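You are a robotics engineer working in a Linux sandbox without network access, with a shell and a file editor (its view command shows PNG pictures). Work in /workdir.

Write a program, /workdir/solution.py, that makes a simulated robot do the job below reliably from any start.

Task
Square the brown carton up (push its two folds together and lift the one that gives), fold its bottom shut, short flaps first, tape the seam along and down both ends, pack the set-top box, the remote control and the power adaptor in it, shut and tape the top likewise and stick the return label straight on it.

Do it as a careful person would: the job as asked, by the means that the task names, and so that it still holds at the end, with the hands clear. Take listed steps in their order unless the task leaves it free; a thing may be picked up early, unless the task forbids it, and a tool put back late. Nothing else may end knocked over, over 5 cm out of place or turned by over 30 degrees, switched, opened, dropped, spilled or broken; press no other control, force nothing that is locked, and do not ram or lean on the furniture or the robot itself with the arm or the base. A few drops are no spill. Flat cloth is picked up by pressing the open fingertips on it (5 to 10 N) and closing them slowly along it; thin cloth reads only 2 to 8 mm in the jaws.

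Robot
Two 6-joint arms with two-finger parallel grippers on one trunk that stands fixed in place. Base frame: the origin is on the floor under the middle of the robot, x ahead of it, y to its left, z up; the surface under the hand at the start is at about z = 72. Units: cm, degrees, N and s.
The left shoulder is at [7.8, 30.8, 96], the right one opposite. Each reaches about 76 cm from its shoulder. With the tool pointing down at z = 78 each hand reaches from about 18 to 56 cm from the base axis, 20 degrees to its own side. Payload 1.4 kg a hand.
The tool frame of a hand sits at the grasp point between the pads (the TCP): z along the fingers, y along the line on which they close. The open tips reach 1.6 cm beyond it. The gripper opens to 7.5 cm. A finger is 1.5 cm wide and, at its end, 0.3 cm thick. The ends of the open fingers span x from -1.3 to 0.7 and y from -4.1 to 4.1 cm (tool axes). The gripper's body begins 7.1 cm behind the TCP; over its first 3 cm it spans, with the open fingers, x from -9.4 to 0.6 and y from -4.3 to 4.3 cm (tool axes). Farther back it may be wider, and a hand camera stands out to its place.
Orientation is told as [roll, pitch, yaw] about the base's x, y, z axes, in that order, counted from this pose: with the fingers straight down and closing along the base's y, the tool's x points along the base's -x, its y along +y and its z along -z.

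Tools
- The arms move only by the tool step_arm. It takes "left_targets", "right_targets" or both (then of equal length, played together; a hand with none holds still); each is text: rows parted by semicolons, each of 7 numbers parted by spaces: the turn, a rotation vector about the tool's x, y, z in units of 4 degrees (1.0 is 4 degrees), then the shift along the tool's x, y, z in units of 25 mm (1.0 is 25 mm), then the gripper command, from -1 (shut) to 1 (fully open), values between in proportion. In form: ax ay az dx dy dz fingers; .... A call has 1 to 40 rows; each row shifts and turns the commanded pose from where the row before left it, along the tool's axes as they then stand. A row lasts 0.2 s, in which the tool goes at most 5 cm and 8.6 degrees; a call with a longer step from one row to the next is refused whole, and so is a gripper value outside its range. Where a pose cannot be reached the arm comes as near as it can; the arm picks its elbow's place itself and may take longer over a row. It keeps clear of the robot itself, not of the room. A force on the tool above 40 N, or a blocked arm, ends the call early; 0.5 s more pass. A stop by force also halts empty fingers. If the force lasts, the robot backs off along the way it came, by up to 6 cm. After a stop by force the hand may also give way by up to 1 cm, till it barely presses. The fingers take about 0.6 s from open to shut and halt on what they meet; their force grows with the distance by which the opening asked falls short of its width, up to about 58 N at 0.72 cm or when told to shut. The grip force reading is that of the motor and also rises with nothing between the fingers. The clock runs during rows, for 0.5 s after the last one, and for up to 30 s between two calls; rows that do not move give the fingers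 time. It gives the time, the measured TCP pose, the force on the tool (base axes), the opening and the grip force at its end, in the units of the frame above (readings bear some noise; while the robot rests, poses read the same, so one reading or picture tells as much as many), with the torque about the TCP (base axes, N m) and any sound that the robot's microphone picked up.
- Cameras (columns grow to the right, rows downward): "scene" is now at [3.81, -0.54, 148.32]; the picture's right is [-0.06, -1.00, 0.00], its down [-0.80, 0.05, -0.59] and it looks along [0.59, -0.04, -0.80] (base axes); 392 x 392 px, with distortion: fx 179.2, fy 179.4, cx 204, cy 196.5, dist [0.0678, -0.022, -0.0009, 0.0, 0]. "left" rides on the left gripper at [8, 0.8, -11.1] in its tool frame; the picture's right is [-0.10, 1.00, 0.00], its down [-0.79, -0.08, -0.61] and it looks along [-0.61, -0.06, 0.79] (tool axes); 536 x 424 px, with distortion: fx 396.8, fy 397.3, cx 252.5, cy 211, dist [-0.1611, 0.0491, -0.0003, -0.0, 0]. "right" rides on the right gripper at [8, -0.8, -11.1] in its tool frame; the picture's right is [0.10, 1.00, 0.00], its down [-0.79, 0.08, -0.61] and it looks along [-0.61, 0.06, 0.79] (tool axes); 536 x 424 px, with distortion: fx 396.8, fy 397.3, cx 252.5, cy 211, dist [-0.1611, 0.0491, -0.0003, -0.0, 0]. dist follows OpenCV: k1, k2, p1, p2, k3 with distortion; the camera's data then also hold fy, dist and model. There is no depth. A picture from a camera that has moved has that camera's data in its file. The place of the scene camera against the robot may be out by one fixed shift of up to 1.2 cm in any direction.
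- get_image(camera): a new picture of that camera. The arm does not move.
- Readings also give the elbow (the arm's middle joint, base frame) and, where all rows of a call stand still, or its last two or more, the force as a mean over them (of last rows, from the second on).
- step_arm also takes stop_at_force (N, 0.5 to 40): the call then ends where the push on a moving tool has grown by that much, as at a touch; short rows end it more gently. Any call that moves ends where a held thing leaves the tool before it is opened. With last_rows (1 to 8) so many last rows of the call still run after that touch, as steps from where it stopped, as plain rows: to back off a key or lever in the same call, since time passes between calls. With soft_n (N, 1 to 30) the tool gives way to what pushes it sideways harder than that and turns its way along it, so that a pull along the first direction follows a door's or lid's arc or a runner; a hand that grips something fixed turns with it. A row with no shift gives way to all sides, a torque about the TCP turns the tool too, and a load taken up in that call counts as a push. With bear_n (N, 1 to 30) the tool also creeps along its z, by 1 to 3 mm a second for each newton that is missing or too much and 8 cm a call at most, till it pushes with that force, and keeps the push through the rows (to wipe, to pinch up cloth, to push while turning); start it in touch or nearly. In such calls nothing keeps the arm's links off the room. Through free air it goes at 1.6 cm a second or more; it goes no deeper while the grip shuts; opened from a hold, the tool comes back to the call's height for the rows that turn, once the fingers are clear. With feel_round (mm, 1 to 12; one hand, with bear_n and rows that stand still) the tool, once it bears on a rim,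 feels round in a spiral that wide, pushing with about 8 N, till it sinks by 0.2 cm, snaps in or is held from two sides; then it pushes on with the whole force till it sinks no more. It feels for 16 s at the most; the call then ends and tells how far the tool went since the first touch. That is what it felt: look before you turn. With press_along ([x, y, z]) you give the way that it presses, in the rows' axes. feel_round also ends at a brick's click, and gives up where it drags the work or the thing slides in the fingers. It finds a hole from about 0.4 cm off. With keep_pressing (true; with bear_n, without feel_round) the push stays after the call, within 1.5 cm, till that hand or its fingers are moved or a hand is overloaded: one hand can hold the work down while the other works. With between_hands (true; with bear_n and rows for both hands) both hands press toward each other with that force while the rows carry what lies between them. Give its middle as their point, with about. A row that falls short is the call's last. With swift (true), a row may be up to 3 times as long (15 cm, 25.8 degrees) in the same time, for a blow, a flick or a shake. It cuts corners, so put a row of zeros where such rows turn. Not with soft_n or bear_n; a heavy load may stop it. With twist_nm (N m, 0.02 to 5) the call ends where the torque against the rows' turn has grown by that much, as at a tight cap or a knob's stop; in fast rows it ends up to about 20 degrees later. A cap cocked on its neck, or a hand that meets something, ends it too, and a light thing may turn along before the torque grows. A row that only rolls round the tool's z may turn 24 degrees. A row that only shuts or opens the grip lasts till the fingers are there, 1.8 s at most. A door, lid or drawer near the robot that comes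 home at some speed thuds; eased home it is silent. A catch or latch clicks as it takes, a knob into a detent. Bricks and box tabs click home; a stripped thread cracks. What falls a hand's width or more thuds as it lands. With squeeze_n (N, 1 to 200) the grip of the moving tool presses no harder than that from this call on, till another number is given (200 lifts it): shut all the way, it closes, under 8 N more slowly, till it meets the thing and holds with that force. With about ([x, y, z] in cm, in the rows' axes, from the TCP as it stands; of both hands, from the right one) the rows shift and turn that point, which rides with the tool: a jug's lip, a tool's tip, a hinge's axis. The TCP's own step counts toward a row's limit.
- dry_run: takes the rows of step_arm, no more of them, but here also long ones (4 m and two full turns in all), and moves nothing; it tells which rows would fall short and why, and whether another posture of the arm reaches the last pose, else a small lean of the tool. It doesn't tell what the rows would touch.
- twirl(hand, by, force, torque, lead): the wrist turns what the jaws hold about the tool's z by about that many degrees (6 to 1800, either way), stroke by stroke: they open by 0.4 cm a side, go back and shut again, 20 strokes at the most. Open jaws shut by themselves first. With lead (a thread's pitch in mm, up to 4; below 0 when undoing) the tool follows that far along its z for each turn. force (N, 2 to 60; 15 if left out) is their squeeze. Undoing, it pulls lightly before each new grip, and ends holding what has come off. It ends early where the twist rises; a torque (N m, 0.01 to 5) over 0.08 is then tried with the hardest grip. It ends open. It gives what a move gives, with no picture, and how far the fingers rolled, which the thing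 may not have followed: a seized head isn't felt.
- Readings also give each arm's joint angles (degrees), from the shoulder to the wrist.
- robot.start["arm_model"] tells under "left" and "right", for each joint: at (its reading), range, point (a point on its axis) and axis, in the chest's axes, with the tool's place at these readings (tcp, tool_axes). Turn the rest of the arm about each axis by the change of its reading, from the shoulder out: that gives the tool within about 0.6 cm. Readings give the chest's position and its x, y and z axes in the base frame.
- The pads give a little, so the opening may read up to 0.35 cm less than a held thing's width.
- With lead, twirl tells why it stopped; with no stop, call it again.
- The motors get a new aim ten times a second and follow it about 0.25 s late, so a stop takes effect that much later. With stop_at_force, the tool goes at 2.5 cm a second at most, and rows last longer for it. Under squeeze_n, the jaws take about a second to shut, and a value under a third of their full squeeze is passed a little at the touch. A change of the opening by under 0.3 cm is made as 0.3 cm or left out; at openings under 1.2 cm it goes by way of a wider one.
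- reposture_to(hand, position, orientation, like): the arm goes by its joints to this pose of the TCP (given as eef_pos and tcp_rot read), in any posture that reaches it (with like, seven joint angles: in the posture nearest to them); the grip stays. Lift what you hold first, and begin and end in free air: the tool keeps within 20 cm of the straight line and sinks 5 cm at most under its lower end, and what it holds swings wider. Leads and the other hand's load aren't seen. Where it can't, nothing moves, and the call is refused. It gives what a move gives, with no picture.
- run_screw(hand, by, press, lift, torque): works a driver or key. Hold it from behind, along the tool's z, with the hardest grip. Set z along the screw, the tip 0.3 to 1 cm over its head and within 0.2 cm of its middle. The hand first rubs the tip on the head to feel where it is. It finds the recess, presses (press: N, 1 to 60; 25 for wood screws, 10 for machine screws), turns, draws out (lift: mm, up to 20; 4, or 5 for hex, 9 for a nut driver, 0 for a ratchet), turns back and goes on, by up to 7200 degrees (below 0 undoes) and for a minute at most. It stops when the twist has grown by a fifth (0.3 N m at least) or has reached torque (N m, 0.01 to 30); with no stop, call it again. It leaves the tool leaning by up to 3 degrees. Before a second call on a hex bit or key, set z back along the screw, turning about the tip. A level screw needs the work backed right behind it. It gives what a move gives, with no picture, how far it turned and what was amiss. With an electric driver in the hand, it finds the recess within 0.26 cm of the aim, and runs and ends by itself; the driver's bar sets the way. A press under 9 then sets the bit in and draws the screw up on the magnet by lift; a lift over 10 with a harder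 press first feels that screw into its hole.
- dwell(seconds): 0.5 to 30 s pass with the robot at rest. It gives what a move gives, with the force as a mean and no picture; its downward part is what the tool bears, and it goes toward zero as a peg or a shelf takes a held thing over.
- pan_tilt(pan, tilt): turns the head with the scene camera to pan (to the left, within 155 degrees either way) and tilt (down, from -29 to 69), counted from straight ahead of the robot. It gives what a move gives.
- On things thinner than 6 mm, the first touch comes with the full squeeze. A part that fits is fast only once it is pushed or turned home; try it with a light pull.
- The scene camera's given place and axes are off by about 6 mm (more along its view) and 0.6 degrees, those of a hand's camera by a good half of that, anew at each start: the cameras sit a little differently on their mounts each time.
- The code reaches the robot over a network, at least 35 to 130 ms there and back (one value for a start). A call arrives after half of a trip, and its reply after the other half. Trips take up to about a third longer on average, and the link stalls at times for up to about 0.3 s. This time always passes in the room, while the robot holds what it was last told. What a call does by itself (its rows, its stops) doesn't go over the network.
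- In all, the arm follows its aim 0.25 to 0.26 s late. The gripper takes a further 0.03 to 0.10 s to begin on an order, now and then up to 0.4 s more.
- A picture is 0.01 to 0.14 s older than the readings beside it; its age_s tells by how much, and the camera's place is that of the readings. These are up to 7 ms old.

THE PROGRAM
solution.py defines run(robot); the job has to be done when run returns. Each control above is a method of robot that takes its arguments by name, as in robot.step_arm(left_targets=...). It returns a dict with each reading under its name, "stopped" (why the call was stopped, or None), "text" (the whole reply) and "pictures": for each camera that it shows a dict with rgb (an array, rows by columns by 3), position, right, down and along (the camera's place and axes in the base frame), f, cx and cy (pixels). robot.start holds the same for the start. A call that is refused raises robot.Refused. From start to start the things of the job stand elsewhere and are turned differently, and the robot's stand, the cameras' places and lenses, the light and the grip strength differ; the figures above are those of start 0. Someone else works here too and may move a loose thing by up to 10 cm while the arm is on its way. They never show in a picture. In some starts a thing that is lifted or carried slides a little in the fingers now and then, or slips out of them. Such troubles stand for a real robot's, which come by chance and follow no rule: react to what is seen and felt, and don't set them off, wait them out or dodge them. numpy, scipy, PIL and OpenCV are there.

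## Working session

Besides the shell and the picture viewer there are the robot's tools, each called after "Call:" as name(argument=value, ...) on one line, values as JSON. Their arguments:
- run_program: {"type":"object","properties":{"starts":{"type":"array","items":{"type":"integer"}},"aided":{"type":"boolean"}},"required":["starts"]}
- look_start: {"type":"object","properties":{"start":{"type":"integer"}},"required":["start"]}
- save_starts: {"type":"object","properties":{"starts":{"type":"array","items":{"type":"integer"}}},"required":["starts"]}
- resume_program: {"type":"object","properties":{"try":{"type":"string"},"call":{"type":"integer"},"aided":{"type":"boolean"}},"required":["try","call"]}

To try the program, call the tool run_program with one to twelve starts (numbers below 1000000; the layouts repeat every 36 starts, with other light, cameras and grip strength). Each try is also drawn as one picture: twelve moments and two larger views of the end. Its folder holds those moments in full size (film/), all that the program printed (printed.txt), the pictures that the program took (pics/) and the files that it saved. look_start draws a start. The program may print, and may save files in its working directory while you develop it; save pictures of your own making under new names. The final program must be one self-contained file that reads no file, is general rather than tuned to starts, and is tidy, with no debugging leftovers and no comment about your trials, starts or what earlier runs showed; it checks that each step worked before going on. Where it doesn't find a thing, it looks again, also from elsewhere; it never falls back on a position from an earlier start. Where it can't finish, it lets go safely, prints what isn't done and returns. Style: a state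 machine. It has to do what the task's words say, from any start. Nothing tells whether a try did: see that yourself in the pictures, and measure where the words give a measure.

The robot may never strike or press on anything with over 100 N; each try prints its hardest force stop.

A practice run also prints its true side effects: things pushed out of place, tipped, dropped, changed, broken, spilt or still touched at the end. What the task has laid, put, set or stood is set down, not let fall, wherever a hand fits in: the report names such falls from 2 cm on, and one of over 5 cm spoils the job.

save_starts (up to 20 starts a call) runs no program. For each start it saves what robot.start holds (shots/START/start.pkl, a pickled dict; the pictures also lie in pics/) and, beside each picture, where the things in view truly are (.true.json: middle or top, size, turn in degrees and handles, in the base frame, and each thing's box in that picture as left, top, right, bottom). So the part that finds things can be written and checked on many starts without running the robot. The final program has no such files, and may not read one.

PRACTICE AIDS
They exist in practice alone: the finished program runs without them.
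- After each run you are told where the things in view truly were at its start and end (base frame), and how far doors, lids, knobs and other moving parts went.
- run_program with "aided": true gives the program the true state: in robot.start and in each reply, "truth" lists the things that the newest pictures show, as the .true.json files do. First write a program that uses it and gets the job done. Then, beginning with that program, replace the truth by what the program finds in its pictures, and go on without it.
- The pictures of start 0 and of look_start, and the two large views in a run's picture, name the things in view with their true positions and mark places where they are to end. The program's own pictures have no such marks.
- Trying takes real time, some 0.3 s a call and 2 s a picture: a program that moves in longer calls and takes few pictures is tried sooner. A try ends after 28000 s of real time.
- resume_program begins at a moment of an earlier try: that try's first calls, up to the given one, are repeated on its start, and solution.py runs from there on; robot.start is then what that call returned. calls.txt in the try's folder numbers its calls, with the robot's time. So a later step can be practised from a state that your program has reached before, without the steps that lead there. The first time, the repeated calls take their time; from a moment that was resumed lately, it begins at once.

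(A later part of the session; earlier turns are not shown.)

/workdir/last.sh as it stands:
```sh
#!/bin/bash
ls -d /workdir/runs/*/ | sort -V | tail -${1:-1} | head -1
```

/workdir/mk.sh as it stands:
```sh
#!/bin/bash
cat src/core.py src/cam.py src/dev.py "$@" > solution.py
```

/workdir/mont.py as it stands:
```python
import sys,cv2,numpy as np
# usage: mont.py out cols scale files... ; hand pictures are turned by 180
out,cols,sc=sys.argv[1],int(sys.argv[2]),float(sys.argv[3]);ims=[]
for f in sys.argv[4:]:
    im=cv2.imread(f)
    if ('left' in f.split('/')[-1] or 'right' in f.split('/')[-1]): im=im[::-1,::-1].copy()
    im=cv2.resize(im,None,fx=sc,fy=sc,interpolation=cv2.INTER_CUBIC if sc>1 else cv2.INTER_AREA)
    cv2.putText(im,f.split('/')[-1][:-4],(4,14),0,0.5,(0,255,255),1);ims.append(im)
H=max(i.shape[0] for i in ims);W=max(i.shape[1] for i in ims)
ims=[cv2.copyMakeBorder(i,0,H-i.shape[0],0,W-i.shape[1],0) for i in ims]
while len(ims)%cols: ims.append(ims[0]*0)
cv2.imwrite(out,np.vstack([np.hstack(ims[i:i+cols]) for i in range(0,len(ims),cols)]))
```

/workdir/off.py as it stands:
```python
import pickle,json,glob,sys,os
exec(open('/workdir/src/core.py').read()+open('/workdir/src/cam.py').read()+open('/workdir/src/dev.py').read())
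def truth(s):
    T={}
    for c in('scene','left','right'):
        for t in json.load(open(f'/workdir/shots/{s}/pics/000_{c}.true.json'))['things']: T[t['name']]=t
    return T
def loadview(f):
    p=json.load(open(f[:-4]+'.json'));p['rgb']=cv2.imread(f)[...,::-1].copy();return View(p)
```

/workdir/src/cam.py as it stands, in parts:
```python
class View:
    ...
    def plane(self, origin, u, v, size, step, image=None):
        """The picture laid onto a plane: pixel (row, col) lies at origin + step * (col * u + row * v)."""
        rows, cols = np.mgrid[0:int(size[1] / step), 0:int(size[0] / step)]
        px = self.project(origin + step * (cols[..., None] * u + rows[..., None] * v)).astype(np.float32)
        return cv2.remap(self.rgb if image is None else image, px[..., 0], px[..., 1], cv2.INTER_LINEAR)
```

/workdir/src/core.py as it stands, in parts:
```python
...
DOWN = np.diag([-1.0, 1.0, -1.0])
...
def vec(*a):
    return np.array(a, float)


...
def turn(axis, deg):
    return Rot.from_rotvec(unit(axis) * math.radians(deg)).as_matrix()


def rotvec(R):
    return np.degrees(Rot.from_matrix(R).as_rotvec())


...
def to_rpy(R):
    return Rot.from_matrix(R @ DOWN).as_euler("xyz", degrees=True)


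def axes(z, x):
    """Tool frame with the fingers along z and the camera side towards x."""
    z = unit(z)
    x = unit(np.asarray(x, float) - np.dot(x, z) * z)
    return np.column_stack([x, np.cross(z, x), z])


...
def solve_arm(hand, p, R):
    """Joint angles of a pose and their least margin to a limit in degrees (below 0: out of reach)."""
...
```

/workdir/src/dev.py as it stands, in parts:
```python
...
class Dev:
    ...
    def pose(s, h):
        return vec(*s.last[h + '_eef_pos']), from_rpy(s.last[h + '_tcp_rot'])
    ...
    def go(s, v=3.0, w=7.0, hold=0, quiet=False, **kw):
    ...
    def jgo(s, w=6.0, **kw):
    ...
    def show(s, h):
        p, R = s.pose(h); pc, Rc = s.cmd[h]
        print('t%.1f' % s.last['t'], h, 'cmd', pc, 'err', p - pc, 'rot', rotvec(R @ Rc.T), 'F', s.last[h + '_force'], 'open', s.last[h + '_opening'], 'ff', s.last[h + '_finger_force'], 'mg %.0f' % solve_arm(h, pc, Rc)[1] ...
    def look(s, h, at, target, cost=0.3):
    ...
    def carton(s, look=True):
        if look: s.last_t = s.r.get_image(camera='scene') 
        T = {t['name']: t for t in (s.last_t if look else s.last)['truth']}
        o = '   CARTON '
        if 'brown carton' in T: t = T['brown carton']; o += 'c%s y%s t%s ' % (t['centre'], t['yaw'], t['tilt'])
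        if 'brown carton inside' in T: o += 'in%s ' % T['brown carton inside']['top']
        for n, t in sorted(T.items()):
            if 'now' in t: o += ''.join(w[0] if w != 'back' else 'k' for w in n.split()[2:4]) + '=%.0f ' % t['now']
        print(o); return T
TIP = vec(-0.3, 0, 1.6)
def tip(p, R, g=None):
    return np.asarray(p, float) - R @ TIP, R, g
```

Call:
run_program(starts=[24], aided=true)

```text
start 24: the program ran to its end; ended at 44 s after 31 calls; force stops 0; side effects: none; picture: runs/008_start24/film.png
truly, at the start (base frame, cm): brown carton middle [49.0, -8.7, 72.2], turned -90.0 degrees; set-top box middle [36.3, 9.4, 73.4], turned 74.0 degrees; brown carton inside top [44.8, -8.7, 79.8], turned -90.0 degrees; remote control middle [53.2, 23.3, 73.0], turned 175.0 degrees; power adaptor middle [54.4, 12.1, 73.5], turned -7.0 degrees; return label middle [63.8, 12.8, 79.5], turned -90.0 degrees; brown carton back bottom flap middle [40.4, -23.7, 73.1], turned to 0.0 degrees (shut 90.0, open 0.0); brown carton front bottom flap middle [40.4, -8.7, 72.2], turned to 0.0 degrees (shut 90.0, open 0.0); brown carton left bottom flap middle [40.8, -5.2, 72.8], turned to 0.0 degrees (shut 90.0, open 0.0); brown carton back wall middle [49.0, -23.7, 73.1], turned to 178.0 degrees (shut 90.0, open 0.0); brown carton left wall middle [49.0, -5.2, 72.8], turned to 2.0 degrees (shut 90.0, open 0.0); brown carton back top flap middle [57.6, -23.7, 73.1], turned to 0.0 degrees (shut 90.0, open 0.0); brown carton front top flap middle [57.6, -8.7, 72.2], turned to 0.0 degrees (shut 90.0, open 0.0); brown carton left top flap middle [57.2, -5.2, 72.8], turned to 0.0 degrees (shut 90.0, open 0.0); blue tape gun middle [53.4, -46.8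, 74.9], turned 10.0 degrees; label feeder middle [67.1, 12.8, 75.7], turned -90.0 degrees
truly, at the end (base frame, cm): set-top box middle [36.3, 9.4, 73.4], turned 74.0 degrees; brown carton inside top [44.8, -8.3, 79.8], turned -90.0 degrees; remote control middle [53.2, 23.3, 73.0], turned 175.0 degrees; power adaptor middle [54.4, 12.1, 73.5], turned -7.0 degrees; return label middle [63.8, 12.8, 79.5], turned -90.0 degrees; brown carton left wall middle [49.0, -4.8, 72.8], turned to 2.0 degrees (shut 90.0, open 0.0); brown carton left bottom flap middle [40.8, -4.8, 72.8], turned to 0.0 degrees (shut 90.0, open 0.0); brown carton left top flap middle [57.3, -4.8, 72.8], turned to 0.0 degrees (shut 90.0, open 0.0); brown carton right wall middle [49.1, -26.8, 72.4], turned to 2.0 degrees (shut 90.0, open 0.0); brown carton back wall middle [49.0, -23.3, 73.1], turned to 178.0 degrees (shut 90.0, open 0.0); brown carton front bottom flap middle [40.4, -8.3, 72.2], turned to 0.0 degrees (shut 90.0, open 0.0); brown carton front top flap middle [57.7, -8.3, 72.2], turned to 0.0 degrees (shut 90.0, open 0.0); brown carton back bottom flap middle [40.4, -23.3, 73.1], turned to 0.0 degrees (shut 90.0, open 0.0); brown carton right top flap middle [57.3, -26.8, 72.4], turned to -0.0 degrees (shut 90.0, open 0.0); brown carton back top flap middle [57.7, -23.3, 73.1], turned to 0.0 degrees (shut 90.0, open 0.0); label feeder middle [67.1, 12.8, 75.7], turned -90.0 degrees
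truly, parts that move: brown carton back bottom flap turns from 90 (shut) to 0 (open) degrees: 0 at the start, 0 to 0 on the way, 0 at the end; brown carton front bottom flap turns from 90 (shut) to 0 (open) degrees: 0 at the start, 0 to 0 on the way, 0 at the end; brown carton left bottom flap turns from 90 (shut) to 0 (open) degrees: 0 at the start, 0 to 0 on the way, 0 at the end; brown carton back wall turns from 90 (shut) to 0 (open) degrees: 178 at the start, 178 to 178 on the way, 178 at the end; brown carton left wall turns from 90 (shut) to 0 (open) degrees: 2 at the start, 2 to 2 on the way, 2 at the end; brown carton back top flap turns from 90 (shut) to 0 (open) degrees: 0 at the start, 0 to 0 on the way, 0 at the end; brown carton front top flap turns from 90 (shut) to 0 (open) degrees: 0 at the start, 0 to 0 on the way, 0 at the end; brown carton left top flap turns from 90 (shut) to 0 (open) degrees: 0 at the start, 0 to 0 on the way, 0 at the end
74.32] err [-0.04 -0.2  -0.46] rot [ 0.4  0.1 -0.5] F [6.8, -3.9, -1.8] open 0.0 ff 44.5 mg 22
   CARTON c[49.0, -8.7, 72.2] y-90.0 t0 in[44.8, -8.7, 79.8] kb=0 kt=0 kw=178 fb=0 ft=0 lb=0 lt=0 lw=2 
t24.6 right cmd [ 48.7  -34.58  75.44] err [ 0.08 -0.09 -0.71] rot [ 0.3 -0.1 -0.3] F [1.0, 0.0, -1.6] open 0.0 ff 44.7 mg 22
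   CARTON c[49.0, -8.3, 72.2] y-90.0 t0 in[44.8, -8.3, 79.8] kb=0 kt=0 kw=178 fb=0 ft=0 lb=0 lt=0 lw=2 
t25.8 right cmd [ 48.7  -33.94  77.63] err [ 0.04 -0.16 -0.75] rot [ 0.3  0.1 -0.2] F [1.7, -0.9, -1.7] open 0.0 ff 44.4 mg 22
   CARTON c[49.0, -8.3, 72.2] y-90.0 t0 in[44.8, -8.3, 79.8] kb=0 kt=0 kw=178 fb=0 ft=0 lb=0 lt=0 lw=2 
t27.5 right cmd [ 48.7  -32.21  80.64] err [ 0.13 -0.21 -0.56] rot [-0.  -0.1 -0.3] F [8.0, -2.5, -1.4] open 0.0 ff 44.3 mg 20
   CARTON c[49.0, -8.3, 72.2] y-90.0 t0 in[44.8, -8.3, 79.8] kb=0 kt=0 kw=178 fb=0 ft=0 lb=0 lt=0 lw=2 
t29.1 right cmd [ 48.7  -29.69  83.14] err [ 0.17 -0.18 -0.7 ] rot [-0.3 -0.1 -0.1] F [7.0, -1.0, -1.1] open 0.0 ff 44.3 mg 19
   CARTON c[49.0, -8.3, 72.2] y-90.0 t0 in[44.8, -8.3, 79.8] kb=0 kt=0 kw=178 fb=0 ft=0 lb=0 lt=0 lw=2 
t30.8 right cmd [ 48.7  -26.54  84.97] err [ 0.03 -0.34 -0.64] rot [-0.5  0.2 -0.2] F [3.8, -1.4, -0.7] open 0.0 ff 44.5 mg 20
   CARTON c[49.0, -8.3, 72.2] y-90.0 t0 in[44.8, -8.3, 79.8] kb=0 kt=0 kw=178 fb=0 ft=0 lb=0 lt=0 lw=2 
t32.3 right cmd [ 48.7  -22.98  85.99] err [-0.15 -0.43 -0.72] rot [-0.7   1.   -0.19] F [4.4, -1.3, -1.7] open 0.0 ff 44.9 mg 22
   CARTON c[49.0, -8.3, 72.2] y-90.0 t0 in[44.8, -8.3, 79.8] kb=0 kt=0 kw=178 fb=0 ft=0 lb=0 lt=0 lw=2 
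t33.7 right cmd [ 48.7  -20.5   86.19] err [-0.07 -0.38 -0.59] rot [-0.7  0.7 -0.2] F [7.0, -1.3, -0.9] open 0.0 ff 44.0 mg 24
   CARTON c[49.0, -8.3, 72.2] y-90.0 t0 in[44.8, -8.3, 79.8] kb=0 kt=0 kw=178 fb=0 ft=0 lb=0 lt=0 lw=2 
t35.2 right cmd [ 48.7  -18.02  85.99] err [-0.06 -0.32 -0.49] rot [-0.6  0.6 -0.2] F [5.2, -0.1, -0.1] open 0.0 ff 43.8 mg 26
   CARTON c[49.0, -8.3, 72.2] y-90.0 t0 in[44.8, -8.3, 79.8] kb=0 kt=0 kw=178 fb=0 ft=0 lb=0 lt=0 lw=2 
t38.2 left cmd [48.7   6.92 75.31] err [-0.08 -0.1  -0.76] rot [0.5 0.3 0.1] F [5.8, -2.7, -2.3] open 0.0 ff 44.2 mg 36
t38.2 right cmd [ 48.7  -28.8   89.39] err [0.01 0.23 0.15] rot [-0.5 -0.3 -0.3] F [-8.4, 3.0, -1.4] open 0.0 ff 44.6 mg 9
   CARTON c[49.0, -8.3, 72.2] y-90.0 t0 in[44.8, -8.3, 79.8] kb=0 kt=0 kw=178 fb=0 ft=0 lb=0 lt=0 lw=2 
   CARTON c[49.0, -8.3, 72.2] y-90.0 t0 in[44.8, -8.3, 79.8] kb=0 kt=0 kw=178 fb=0 ft=0 lb=0 lt=0 lw=2
```

```bash
cd /workdir; R=$(./last.sh); cat $R/printed.txt | head -42 | tail -n +10 | cut -c1-160; python3 mont.py v/a.png 4 0.9 $(ls $R/pics/*.png | tail -n +4)
```

```text
t12.3 left cmd [48.7   5.42 86.31] err [0.09 0.04 0.44] rot [-0.4 -0.6 -0.3] F [-10.0, 3.0, -0.4] open 0.0 ff 44.4 mg 26
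t12.3 right cmd [ 48.7  -37.8   86.39] err [-0.06 -0.09  0.3 ] rot [-0.5 -0.6  0.2] F [-9.9, 4.4, -2.3] open 0.0 ff 43.9 mg -1
t13.9 left cmd [48.7   5.42 75.31] err [ 0.48 -0.01  0.91] rot [-0.4 -0.8 -0.1] F [-0.7, 0.6, 1.6] open 0.0 ff 44.6 mg 34
t13.9 right cmd [ 48.7  -37.8   75.39] err [ 0.57 -0.25  0.88] rot [-0.8  -1.1   0.09] F [0.1, -0.4, 0.8] open 0.0 ff 44.7 mg 15
t15.0 left cmd [48.7   5.42 74.31] err [ 0.42 -0.01  0.88] rot [-0.4 -0.7 -0.1] F [0.2, 0.4, 2.1] open 0.0 ff 44.2 mg 34
t15.0 right cmd [ 48.7  -37.8   74.39] err [ 0.38 -0.21  0.74] rot [-0.7 -0.8 -0. ] F [-2.8, 0.3, 2.8] open 0.0 ff 44.1 mg 15
t16.0 left cmd [48.7   5.42 73.31] err [ 0.38 -0.07  0.89] rot [-0.4 -0.8 -0.2] F [0.5, 0.1, 1.2] open 0.0 ff 43.9 mg 34
t16.0 right cmd [ 48.7  -37.8   73.39] err [ 0.44 -0.09  1.65] rot [-0.4 -0.9 -0. ] F [-3.0, 1.2, 4.4] open 0.0 ff 44.4 mg 15
t17.0 left cmd [48.7   5.42 72.81] err [0.34 0.   0.81] rot [-0.4 -0.7 -0.1] F [0.0, 0.6, 1.0] open 0.0 ff 44.5 mg 34
t17.0 right cmd [ 48.7  -37.8   72.89] err [0.38 0.14 1.99] rot [ 0.5 -0.9 -0.2] F [-5.9, 2.4, 5.9] open 0.0 ff 44.3 mg 15
t17.9 left cmd [48.7   5.42 72.31] err [ 0.35 -0.03  1.06] rot [-0.5 -0.8 -0.1] F [-1.9, 0.7, 3.7] open 0.0 ff 44.6 mg 34
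t17.9 right cmd [ 48.7  -37.8   72.39] err [0.3  0.56 2.2 ] rot [ 1.7  -0.6  -0.19] F [-6.5, 3.0, 5.9] open 0.0 ff 44.5 mg 15
t18.9 left cmd [48.7   5.42 71.81] err [ 0.35 -0.04  1.54] rot [-0.6 -0.8 -0.1] F [-4.4, 2.4, 5.2] open 0.0 ff 44.1 mg 34
t18.9 right cmd [ 48.7  -37.8   71.89] err [0.32 0.55 2.69] rot [ 1.7  -0.6  -0.29] F [-9.3, 2.8, 8.2] open 0.0 ff 44.3 mg 15
t19.9 left cmd [48.7   5.42 72.91] err [ 0.34 -0.07  0.49] rot [-0.6 -0.8 -0.1] F [0.7, -0.5, 2.0] open 0.0 ff 44.7 mg 34
t19.9 right cmd [ 48.7  -37.8   72.99] err [0.28 0.56 1.63] rot [ 1.7  -0.6  -0.29] F [-0.1, -0.1, 5.0] open 0.0 ff 43.9 mg 15
   CARTON c[49.0, -8.7, 72.2] y-90.0 t0 in[44.8, -8.7, 79.8] kb=0 kt=0 kw=178 fb=0 ft=0 lb=0 lt=0 lw=2 
t21.6 left cmd [48.7   3.52 73.11] err [0.15 0.21 0.46] rot [-0.3 -0.5 -0.1] F [-6.4, 2.2, 3.1] open 0.0 ff 44.4 mg 31
t21.6 right cmd [ 48.7  -35.8   73.19] err [0.24 0.13 0.7 ] rot [ 1.4  -0.6  -0.39] F [4.7, -1.9, 1.1] open 0.0 ff 44.4 mg 19
   CARTON c[49.0, -8.7, 72.2] y-90.0 t0 in[44.8, -8.7, 79.8] kb=0 kt=0 kw=178 fb=0 ft=0 lb=0 lt=0 lw=2 
t22.6 right cmd [ 48.7  -34.8   73.19] err [ 0.31 -0.56  0.64] rot [ 0.5 -0.6 -0.9] F [6.4, -5.1, 2.5] open 0.0 ff 44.5 mg 22
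   CARTON c[49.0, -8.7, 72.2] y-90.0 t0 in[44.8, -8.7, 79.8] kb=0 kt=0 kw=178 fb=0 ft=0 lb=0 lt=0 lw=2 
t23.6 right cmd [ 48.7  -34.75  74.32] err [-0.04 -0.2  -0.46] rot [ 0.4  0.1 -0.5] F [6.8, -3.9, -1.8] open 0.0 ff 44.5 mg 22
   CARTON c[49.0, -8.7, 72.2] y-90.0 t0 in[44.8, -8.7, 79.8] kb=0 kt=0 kw=178 fb=0 ft=0 lb=0 lt=0 lw=2 
t24.6 right cmd [ 48.7  -34.58  75.44] err [ 0.08 -0.09 -0.71] rot [ 0.3 -0.1 -0.3] F [1.0, 0.0, -1.6] open 0.0 ff 44.7 mg 22
   CARTON c[49.0, -8.3, 72.2] y-90.0 t0 in[44.8, -8.3, 79.8] kb=0 kt=0 kw=178 fb=0 ft=0 lb=0 lt=0 lw=2 
t25.8 right cmd [ 48.7  -33.94  77.63] err [ 0.04 -0.16 -0.75] rot [ 0.3  0.1 -0.2] F [1.7, -0.9, -1.7] open 0.0 ff 44.4 mg 22
   CARTON c[49.0, -8.3, 72.2] y-90.0 t0 in[44.8, -8.3, 79.8] kb=0 kt=0 kw=178 fb=0 ft=0 lb=0 lt=0 lw=2 
t27.5 right cmd [ 48.7  -32.21  80.64] err [ 0.13 -0.21 -0.56] rot [-0.  -0.1 -0.3] F [8.0, -2.5, -1.4] open 0.0 ff 44.3 mg 20
   CARTON c[49.0, -8.3, 72.2] y-90.0 t0 in[44.8, -8.3, 79.8] kb=0 kt=0 kw=178 fb=0 ft=0 lb=0 lt=0 lw=2 
t29.1 right cmd [ 48.7  -29.69  83.14] err [ 0.17 -0.18 -0.7 ] rot [-0.3 -0.1 -0.1] F [7.0, -1.0, -1.1] open 0.0 ff 44.3 mg 19
   CARTON c[49.0, -8.3, 72.2] y-90.0 t0 in[44.8, -8.3, 79.8] kb=0 kt=0 kw=178 fb=0 ft=0 lb=0 lt=0 lw=2 
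t30.8 right cmd [ 48.7  -26.54  84.97] err [ 0.03 -0.34 -0.64] rot [-0.5  0.2 -0.2] F [3.8, -1.4, -0.7] open 0.0 ff 44.5 mg 20
```

View /workdir/v/a.png

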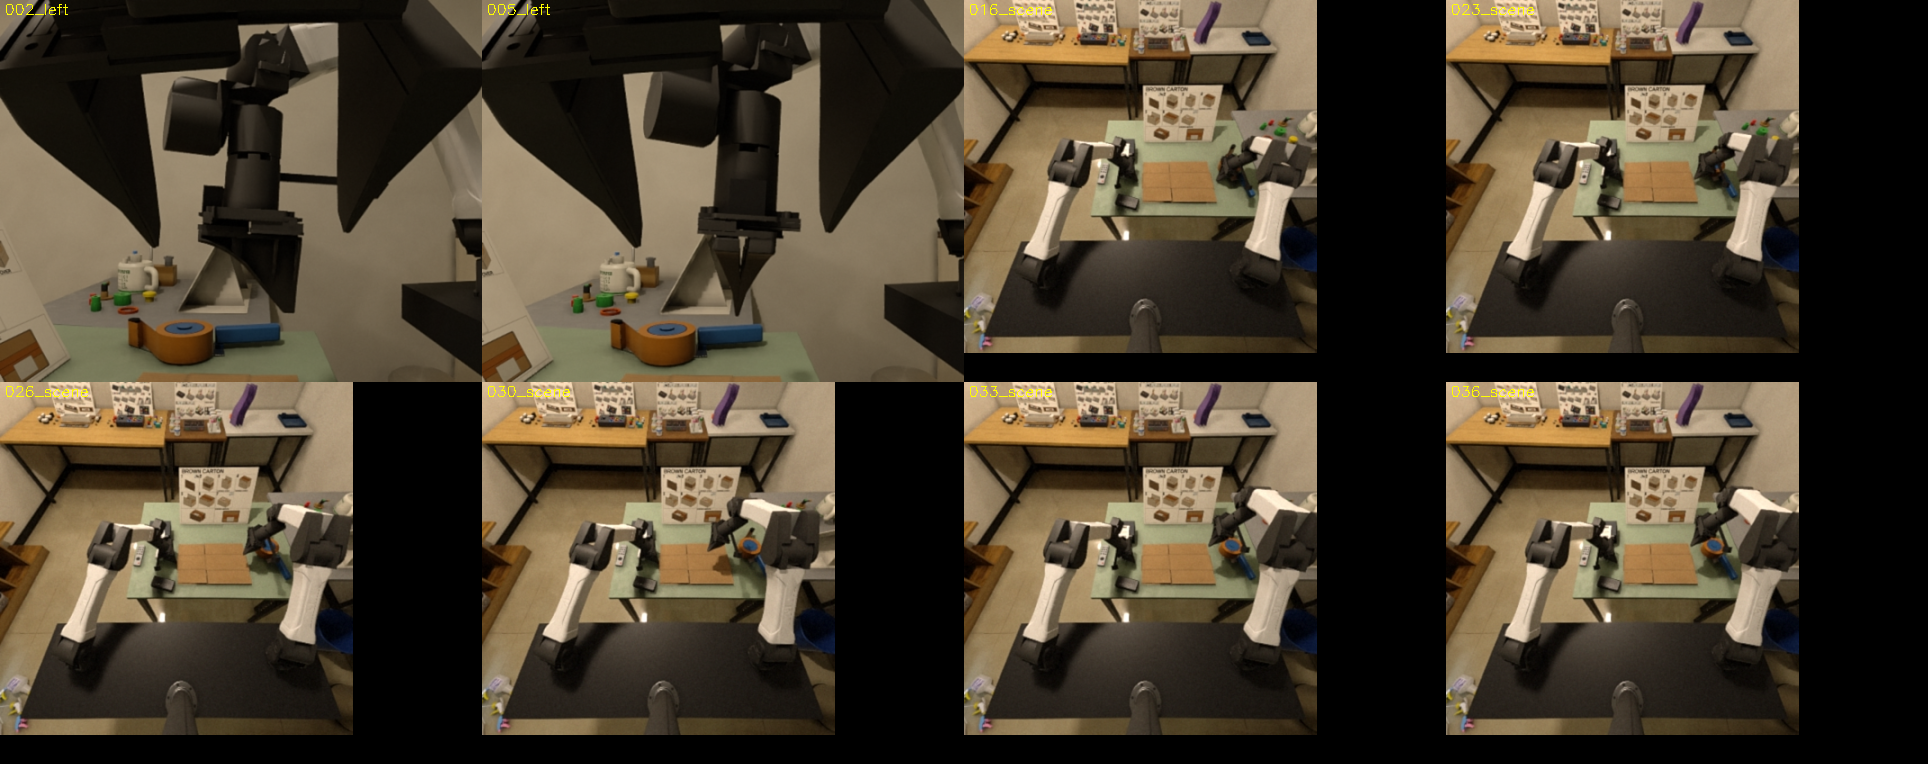

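```bash
cd /workdir; cat > g1.py <<'E'
from off import *
ims=[]
a=turn(Z,10)@X;b=turn(Z,10)@Y
for f,z in(('004',77.2),('006',77.2),('004',72.2)):
    v=loadview(f'runs/006_start4/pics/{f}_right.png');st=0.03
    o=vec(53.4,-46.8,z)-18*a+8*b
    im=v.plane(o,a,-b,(37,15),st)[...,::-1].copy()
    im=np.clip(im*1.5,0,255).astype(np.uint8)
    for i in range(-18,19,2):
        for j in range(-6,9,2):
            cv2.circle(im,(int((i+18)/st),int((8-j)/st)),2 if (i%10 or j) else 4,(0,0,255),-1)
    ims.append(im)
cv2.imwrite('v/a.png',np.vstack(ims))
E
python3 g1.py
```

```text
(no output)
```

View /workdir/v/a.png

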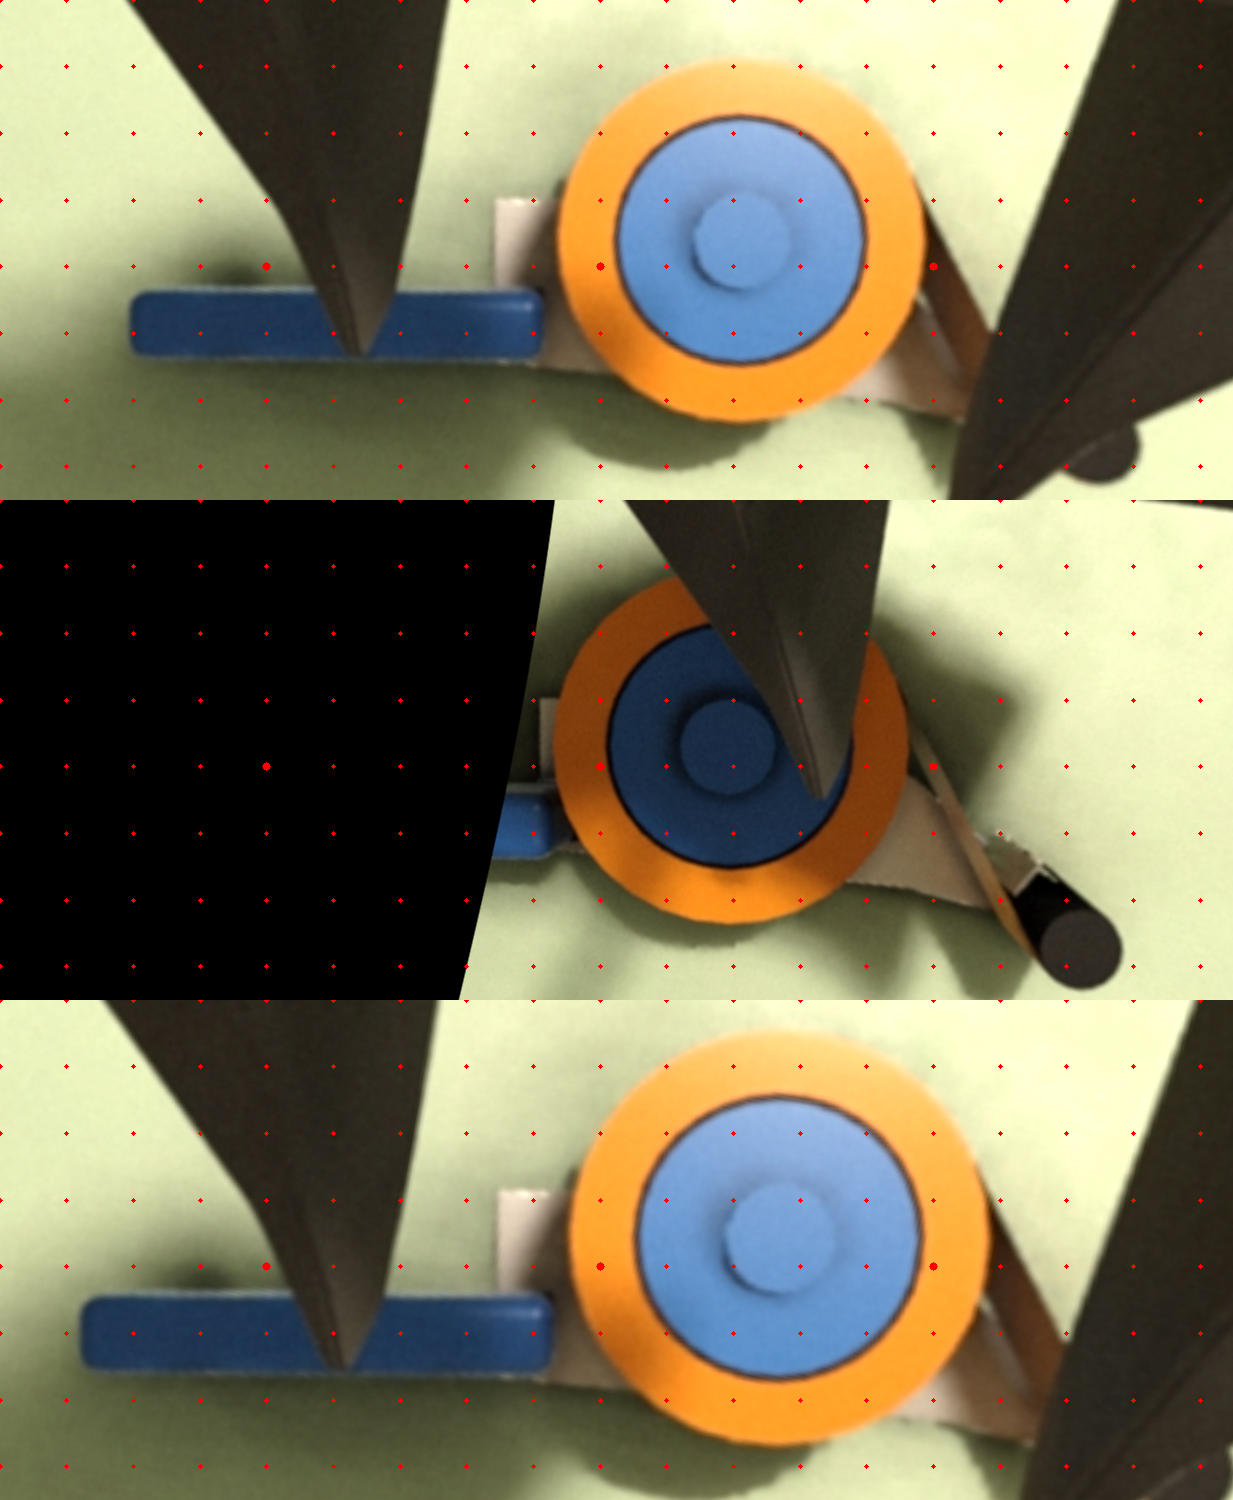

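```bash
cd /workdir; cat > r1.py <<'E'
from off import *
# gun frame: origin roller centre, a,b,c
def tool_in_gun(al,flip,ga=-19.5):
    z=-Z*math.cos(math.radians(al))+X*math.sin(math.radians(al))
    return vec(ga,3.4,-0.5),axes(z,X if flip else -X)
def gunpose(p,t,th):
    ma=Z*math.cos(math.radians(th))+t*math.sin(math.radians(th));a=-ma
    b=-(t*math.cos(math.radians(th))-Z*math.sin(math.radians(th)))
    return p,np.column_stack([a,b,np.cross(a,b)])
def path(c,t,h,th0=-20):
    return [(c-12.2*t+Z*(h-5),th0),(c-12.2*t+Z*h,th0),(c-10*t+Z*(h+1.2),th0+20),(c+Z*(h+1.2),40),(c+11*t+Z*(h+1.2),55),(c+12.2*t+Z*(h-5),60),(c+12.2*t+Z*(h-5),15)]
for h in (89.4,82):
  for flip in(0,1):
    print('h',h,'flip',flip,'   psi:',list(range(0,360,30)))
    for al in(-20,0,20,35,50):
        pg,Rg=tool_in_gun(al,flip);o=[]
        for psi in range(0,360,30):
            t=turn(Z,psi)@X;ms=[]
            for c in(vec(42,-12,0),vec(50,-15,0),vec(50,-26,0)):
                m=99
                for p,th in path(c,t,h):
                    P,G=gunpose(p,t,th);m=min(m,solve_arm('right',P+G@pg,G@Rg)[1])
                ms.append(m)
            o.append('/'.join('%3d'%m if m>-15 else '  .' for m in ms))
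        print('%3d'%al,' '.join(o))
E
python3 r1.py
```

```text
h 89.4 flip 0    psi: [0, 30, 60, 90, 120, 150, 180, 210, 240, 270, 300, 330]
-20   ./  ./  .   ./  ./  .   ./  ./  .   ./  ./  .   ./  ./  .   ./  ./  .   ./  ./  .   ./  ./  .   ./  ./  .   ./  ./  .   ./  ./  .   ./  ./  .
  0   ./  ./  .   ./  ./  .   ./  ./  .   ./  ./  .   ./  ./  .   ./  ./  .   ./  ./  .   ./  ./  .   ./  ./  .   ./  ./  .   ./  ./  .   ./  ./  .
 20   ./  ./  .   ./  ./  .   ./  ./  .   ./  ./  .   ./  ./  .   ./  ./  .   ./  ./  .   ./  ./  .   ./  ./  .   ./  ./  .   ./  ./  .   ./  ./  .
 35   ./  ./  .   ./  ./  .   ./  ./  .   ./  ./  .   ./  ./  .   ./  ./  .   ./  ./  .   ./  ./  .   ./  ./  .   ./  ./  .   ./  ./  .   ./  ./  .
 50   ./  ./  .   ./  ./  .   ./  ./  .   ./  ./  .   ./  ./  .   ./  ./  .   ./  ./  .   ./  ./  .   ./  ./  .   ./  ./  .   ./  ./  .   ./  ./  .
h 89.4 flip 1    psi: [0, 30, 60, 90, 120, 150, 180, 210, 240, 270, 300, 330]
-20   ./  ./  .   ./  ./  .   ./  ./  .   ./-10/ -8 -10/ -2/  .   ./  ./  .   ./  ./  .   ./  ./  .   ./  ./  .   ./  ./  .   ./  ./  .   ./  ./  .
  0   ./  ./  .   ./  ./  .   ./  ./  5  14/ 29/ 31  22/ 21/ 11   5/  3/-11   ./  ./  .   ./  ./  .   ./  ./  .   ./  ./  .   ./  ./  .   ./  ./  .
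 20   ./  ./  .   ./  ./  .   ./  ./  .   ./ -4/ 20  21/ 31/  9   0/  ./  .   ./  ./  .   ./  ./  .   ./  ./  .   ./  ./  .   ./  ./  .   ./  ./  .
 35   ./  ./  .   ./  ./  .   ./  ./  .   ./  ./ -1  16/ -1/  .   ./  ./  .   ./  ./  .   ./  ./  .   ./  ./  .   ./  ./  .   ./  ./  .   ./  ./  .
 50   ./  ./  .   ./  ./  .   ./  ./  .   ./  ./  .   ./  ./  .   ./  ./  .   ./  ./  .   ./  ./  .   ./  ./  .   ./  ./  .   ./  ./  .   ./  ./  .
h 82 flip 0    psi: [0, 30, 60, 90, 120, 150, 180, 210, 240, 270, 300, 330]
-20   ./  ./  .   ./  ./  .   ./  ./  .   ./  ./  .   ./  ./  .   ./  ./  .   ./  ./  .   ./  ./  .   ./  ./  .   ./  ./  .   ./  ./  .   ./  ./  .
  0   ./  ./  .   ./  ./  .   ./  ./  .   ./  ./  .   ./  ./  .   ./  ./  .   ./  ./  .   ./  ./  .   ./  ./  .   ./  ./  .   ./  ./  .   ./  ./  .
 20   ./  ./  .   ./  ./  .   ./  ./  .   ./  ./  .   ./  ./  .   ./  ./  .   ./  ./  .   ./  ./  .   ./  ./  .   ./  ./  .   ./  ./  .   ./  ./  .
 35   ./  ./  .   ./  ./  .   ./  ./  .   ./  ./  .   ./  ./  .   ./  ./  .   ./  ./  .   ./  ./  .   ./  ./  .   ./  ./  .   ./  ./  .   ./  ./  .
 50   ./  ./  .   ./  ./  .   ./  ./  .   ./  ./  .   ./  ./  .   ./  ./  .   ./  ./  .   ./  ./  .   ./  ./  .   ./  ./  .   ./  ./  .   ./  ./  .
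h 82 flip 1    psi: [0, 30, 60, 90, 120, 150, 180, 210, 240, 270, 300, 330]
-20   ./  ./  .   ./  ./  .   ./  ./  .   ./  ./  .   ./  ./  .   ./  ./  .   ./  ./  .   ./  ./  .   ./  ./  .   ./  ./  .   ./  ./  .   ./  ./  .
  0   ./  ./  .   ./  ./  .   ./  ./  2   2/ 10/ 15   7/  6/-11   ./  ./  .   ./  ./  .   ./  ./  .   ./  ./  .   ./  ./  .   ./  ./  .   ./  ./  .
 20   ./  ./  .   ./  ./  .   ./  ./  .  -9/  1/ 20  21/ 31/ 24  15/  ./  .   ./  ./  .   ./  ./  .   ./  ./  .   ./  ./  .   ./  ./  .   ./  ./  .
 35   ./  ./  .   ./  ./  .   ./  ./  .   ./  ./  9  16/ 20/ -9   ./  ./  .   ./  ./  .   ./  ./  .   ./  ./  .   ./  ./  .   ./  ./  .   ./  ./  .
 50   ./  ./  .   ./  ./  .   ./  ./  .   ./  ./  .  -2/  ./  .   ./  ./  .   ./  ./  .   ./  ./  .   ./  ./  .   ./  ./  .   ./  ./  .   ./  ./  .
```

```bash
cd /workdir; python3 - <<'E'
s=open('src/dev.py').read()
a=s.index("        print('t%.1f' % s.last['t']");b=s.index("\n",a)
s=s[:a]+"        f = lambda v: ' '.join('%.1f' % x for x in v)\n        print('t%.0f %s tip[%s] e[%s] r[%s] F[%s] o%.1f m%.0f' % (s.last['t'], h[0].upper(), f(p + R @ TIP), f(p - pc), f(rotvec(R @ Rc.T)), f(s.last[h + '_force']), s.last[h + '_opening'], solve_arm(h, pc, Rc)[1]))"+s[b:]
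s=s.replace("""        if 'brown carton inside' in T: o += 'in%s ' % T['brown carton inside']['top']
""","""        elif 'brown carton inside' in T: o += 'in%s ' % T['brown carton inside']['top']
""").replace("o = '   CARTON '","o = '   C '")
open('src/dev.py','w').write(s)
E
python3 -c "
from off import *
for n,t in truth(32).items():
    if 'flap' not in n: print(n,t.get('centre'),t.get('yaw'))"
cat > ex/e3.py <<'E'
def run(robot):
    d = Dev(robot)
    T = d.carton(); cx, cy, _ = T['brown carton']['centre']
    RL = turn(X, -35) @ DOWN; RR = turn(X, 20) @ DOWN
    d.jgo(left=tip((cx, cy + 13, 82), RL, -1), right=tip((cx, cy - 28, 82), RR, -1))
    d.go(left=tip((cx, cy + 13, 70.5), RL, -1), right=tip((cx, cy - 28, 70.5), RR, -1), hold=1)
    d.go(left=tip((cx, cy + 8.5, 71), RL), right=tip((cx, cy - 23, 71.3), RR), v=0.5); d.carton(False)
    for a in (5, 10, 20, 35, 50, 65, 80, 90, 100):
        r = math.radians(a)
        d.go(right=tip((cx, cy - 11 - 15 * math.cos(r) + 3 - 2 * a / 100, 72 + 13 * math.sin(r)), RR), v=0.8); d.carton(a in (20, 50, 90))
    d.go(right=tip((cx, cy - 20, 88), RR), left=tip((cx, cy + 15, 74), RL), v=1, quiet=True); d.carton()
    d.r.dwell(seconds=5); d.carton()
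E
./mk.sh ex/e3.py
```

```text
brown carton [39.0, -3.7, 72.2] -90.0
set-top box [32.7, 22.2, 73.4] -95.0
brown carton inside None -90.0
remote control [45.8, 23.9, 73.0] 103.0
power adaptor [55.3, 3.5, 73.5] 117.0
return label [53.8, 17.8, 79.5] -90.0
brown carton left wall [39.0, -0.2, 72.8] None
brown carton back wall [39.0, -18.7, 73.1] None
label feeder [57.1, 17.8, 75.7] -90.0
```

Call:
run_program(starts=[32], aided=true)

```text
start 32: the program ran to its end; ended at 28 s after 20 calls; force stops 0; side effects: none; picture: runs/009_start32/film.png
truly, at the start (base frame, cm): brown carton middle [39.0, -3.7, 72.2], turned -90.0 degrees; set-top box middle [32.7, 22.2, 73.4], turned -95.0 degrees; brown carton inside top [34.8, -3.7, 79.8], turned -90.0 degrees; remote control middle [45.8, 23.9, 73.0], turned 103.0 degrees; power adaptor middle [55.3, 3.5, 73.5], turned 117.0 degrees; return label middle [53.8, 17.8, 79.5], turned -90.0 degrees; brown carton front bottom flap middle [30.4, -3.7, 72.2], turned to 0.0 degrees (shut 90.0, open 0.0); brown carton left bottom flap middle [30.8, -0.2, 72.8], turned to 0.0 degrees (shut 90.0, open 0.0); brown carton back bottom flap middle [30.4, -18.7, 73.1], turned to 0.0 degrees (shut 90.0, open 0.0); brown carton left wall middle [39.0, -0.2, 72.8], turned to 2.0 degrees (shut 90.0, open 0.0); brown carton back wall middle [39.0, -18.7, 73.1], turned to 178.0 degrees (shut 90.0, open 0.0); brown carton left top flap middle [47.2, -0.2, 72.8], turned to 0.0 degrees (shut 90.0, open 0.0); brown carton front top flap middle [47.6, -3.7, 72.2], turned to 0.0 degrees (shut 90.0, open 0.0); brown carton back top flap middle [47.6, -18.7, 73.1], turned to 0.0 degrees (shut 90.0, open 0.0); label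 feeder middle [57.1, 17.8, 75.7], turned -90.0 degrees
truly, at the end (base frame, cm): brown carton middle [38.4, -1.7, 72.2], turned -91.0 degrees; set-top box middle [32.7, 22.2, 73.4], turned -95.0 degrees; brown carton inside top [34.2, -1.6, 79.8], turned -91.0 degrees; remote control middle [45.8, 23.9, 73.0], turned 103.0 degrees; power adaptor middle [55.3, 3.5, 73.5], turned 117.0 degrees; return label middle [53.8, 17.8, 79.5], turned -90.0 degrees; brown carton left wall middle [38.4, 2.6, 75.7], turned to 24.5 degrees (shut 90.0, open 0.0); brown carton back wall middle [38.2, -15.3, 78.8], turned to 155.5 degrees (shut 90.0, open 0.0); brown carton right wall middle [38.2, -19.6, 75.3], turned to 24.5 degrees (shut 90.0, open 0.0); brown carton left top flap middle [46.7, 2.5, 75.7], turned to 0.0 degrees (shut 90.0, open 0.0); brown carton left bottom flap middle [30.2, 2.7, 75.7], turned to 0.0 degrees (shut 90.0, open 0.0); brown carton back top flap middle [46.9, -15.4, 78.8], turned to 0.0 degrees (shut 90.0, open 0.0); brown carton back bottom flap middle [29.6, -15.2, 78.8], turned to 0.1 degrees (shut 90.0, open 0.0); brown carton right top flap middle [46.4, -19.7, 75.3], turned to -0.0 degrees (shut 90.0, open 0.0); brown carton right bottom flap middle [29.9, -19.5, 75.3], turned to -0.1 degrees (shut 90.0, open 0.0); label feeder middle [57.1, 17.8, 75.7], turned -90.0 degrees
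truly, parts that move: brown carton front bottom flap turns from 90 (shut) to 0 (open) degrees: 0 at the start, 0 to 1.2 on the way, 1.2 at the end; brown carton left bottom flap turns from 90 (shut) to 0 (open) degrees: 0 at the start, 0 to 0 on the way, 0 at the end; brown carton back bottom flap turns from 90 (shut) to 0 (open) degrees: 0 at the start, 0 to 0.1 on the way, 0.1 at the end; brown carton left wall turns from 90 (shut) to 0 (open) degrees: 2 at the start, 2 to 55.4 on the way, 24.5 at the end; brown carton back wall turns from 90 (shut) to 0 (open) degrees: 178 at the start, 124.6 to 178 on the way, 155.5 at the end; brown carton left top flap turns from 90 (shut) to 0 (open) degrees: 0 at the start, 0 to 0 on the way, 0 at the end; brown carton front top flap turns from 90 (shut) to 0 (open) degrees: 0 at the start, 0 to 1.3 on the way, 1.2 at the end; brown carton back top flap turns from 90 (shut) to 0 (open) degrees: 0 at the start, 0 to 0 on the way, 0 at the end
   C c[39.0, -3.7, 72.2] y-90.0 t0 kb=0 kt=0 kw=178 fb=0 ft=0 lb=0 lt=0 lw=2 
t3 L tip[39.4 9.1 82.5] e[0.4 -0.2 0.5] r[0.4 -0.7 0.2] F[0.9 0.0 2.7] o0.0 m54
t3 R tip[39.2 -31.9 82.6] e[0.2 -0.2 0.6] r[-0.9 -0.4 -0.2] F[0.2 0.2 2.4] o0.0 m35
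t4 L tip[39.4 9.1 72.7] e[0.4 -0.2 2.2] r[-1.9 0.2 0.4] F[-3.7 4.2 11.2] o0.0 m54
t4 R tip[39.6 -31.8 72.2] e[0.6 -0.1 1.7] r[-0.0 -1.0 -0.3] F[-1.8 0.7 10.5] o0.0 m55
t7 L tip[39.7 7.7 72.7] e[0.7 2.9 1.8] r[2.4 1.5 2.8] F[-3.1 14.8 16.2] o0.0 m56
t7 R tip[40.0 -28.9 71.9] e[1.0 -2.1 0.6] r[-3.6 -1.8 -0.5] F[4.1 -7.4 4.7] o0.0 m58
   C c[39.0, -2.9, 72.2] y-90.0 t0 kb=0 kt=0 kw=178 fb=0 ft=0 lb=0 lt=0 lw=2 
t8 R tip[39.4 -28.9 72.1] e[0.4 -2.1 -1.0] r[-4.0 -0.6 -0.2] F[1.9 -6.5 -2.9] o0.0 m55
   C c[38.8, -2.9, 72.2] y-91.0 t0 kb=0 kt=0 kw=178 fb=0 ft=0 lb=0 lt=0 lw=2 
t9 R tip[39.3 -28.9 73.3] e[0.3 -2.1 -0.9] r[-4.2 -0.6 -0.1] F[2.4 -4.8 -1.8] o0.0 m54
   C c[38.8, -2.9, 72.6] y-91.0 t2 kb=0 kt=0 kw=178 fb=0 ft=0 lb=0 lt=0 lw=2 
t10 R tip[39.1 -28.7 75.6] e[0.1 -2.3 -0.8] r[-4.7 -0.5 0.2] F[-0.2 -7.2 -1.9] o0.0 m50
   C c[38.7, -2.9, 73.2] y-91.0 t6 kb=0 kt=0 kw=178 fb=0 ft=0 lb=0 lt=0 lw=2 
t12 R tip[39.2 -28.2 78.4] e[0.2 -3.3 -1.0] r[-6.5 -0.5 0.2] F[-0.1 -8.1 -1.0] o0.0 m45
   C c[38.8, -2.8, 74.1] y-91.0 t10 kb=0 kt=0 kw=178 fb=0 ft=0 lb=0 lt=0 lw=2 
t14 R tip[39.2 -27.5 80.8] e[0.2 -4.9 -1.1] r[-10.1 -0.7 0.1] F[-0.4 -13.6 0.1] o0.0 m42
   C c[38.7, -2.6, 74.8] y-91.0 t14 kb=0 kt=0 kw=178 fb=0 ft=0 lb=0 lt=0 lw=2 
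t15 R tip[39.2 -26.8 82.8] e[0.2 -7.1 -0.9] r[-15.0 -0.7 0.0] F[-0.3 -18.1 2.6] o0.0 m40
   C c[38.7, -2.4, 75.4] y-91.0 t17 kb=0 kt=0 kw=178 fb=0 ft=0 lb=0 lt=0 lw=2 
t17 R tip[39.1 -26.2 83.9] e[0.1 -9.8 -0.8] r[-21.1 -0.5 0.0] F[-2.2 -24.0 4.8] o0.0 m40
   C c[38.7, -2.3, 75.7] y-91.0 t19 kb=0 kt=0 kw=178 fb=0 ft=0 lb=0 lt=0 lw=2 
t18 R tip[38.8 -25.8 84.6] e[-0.2 -11.6 -0.3] r[-25.4 -0.1 0.4] F[-1.4 -26.7 6.8] o0.0 m40
   C c[38.6, -2.3, 75.9] y-92.0 t20 kb=0 kt=0 kw=178 fb=0 ft=0 lb=0 lt=0 lw=2 
STOP stopped in row 4 (right hand): the arm was blocked (hand on something outside); the commanded pose is now the measured one []
t20 R tip[38.8 -22.4 84.8] e[0.0 0.0 0.0] r[0.0 0.0 0.0] F[1.6 -0.6 0.3] o0.0 m32
   C c[38.7, -3.0, 73.0] y-91.0 t4 kb=0 kt=0 kw=125 fb=1 ft=1 lb=0 lt=0 lw=55 
   C c[38.4, -1.7, 72.2] y-91.0 t0 kb=0 kt=0 kw=156 fb=1 ft=1 lb=0 lt=0 lw=24 rb=-0 
   C c[38.4, -1.7, 72.2] y-91.0 t0 kb=0 kt=0 kw=156 fb=1 ft=1 lb=0 lt=0 lw=24 rb=-0
```

```bash
cd /workdir; cat > ex/e3.py <<'E'
def lw(d):
    T = d.T(); t = T['brown carton left wall']['now'] if 'brown carton left wall' in T else 180 - T['brown carton back wall']['now']
    return t, T['brown carton']['tilt'] if 'brown carton' in T else -1
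def run(robot):
    d = Dev(robot)
    for tl, tr, lift in ((35, 5, 1.0), (35, 5, 3.0), (15, 5, 2), (35, 35, 2), (35, -5, 2)):
        d.last = d.r.get_image(camera='scene') if False else d.last
        T = {t['name']: t for t in d.r.get_image(camera='scene')['truth']}; cx, cy, _ = T['brown carton left wall']['centre']; cy -= 3.5
        RL = turn(X, -tl) @ DOWN; RR = turn(X, tr) @ DOWN
        d.go(left=tip((cx, cy + 13, 77), RL, -1), right=tip((cx, cy - 28, 77), RR, -1), quiet=True)
        d.go(left=tip((cx, cy + 13, 70.8), RL, -1), right=tip((cx, cy - 28, 70.8), RR, -1), hold=1, quiet=True)
        print('variant', tl, tr, lift)
        for pen in (1, 2.5, 4, 5.5, 7, 8.5):
            d.go(left=tip((cx, cy + 11 - 0.7 * pen, 71.5), turn(X, -0.7 * pen) @ RL), right=tip((cx, cy - 26 + pen, 71.5 if pen < 2 else 73 + lift), turn(X, 2 * pen) @ RR), v=0.7, quiet=True)
            f = lambda h: ' '.join('%.1f' % x for x in np.r_[(d.pose(h)[0] + d.pose(h)[1] @ TIP)[1:], to_rpy(d.pose(h)[1])[0], d.last[h + '_force'][1:]])
            print(' ', pen, 'L', f('left'), '| R', f('right'), lw(d))
            if lw(d)[0] > 5 or d.last['stopped']: break
        if lw(d)[0] > 25: break
        d.go(left=tip((cx, cy + 13, 72.5), RL, -1), right=tip((cx, cy - 28, 73), RR, -1), hold=1, quiet=True, v=1)
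        d.go(left=tip((cx, cy + 13, 77), RL, -1), right=tip((cx, cy - 28, 77), RR, -1), quiet=True)
    d.carton()
E
./mk.sh ex/e3.py
```

```text
(no output)
```

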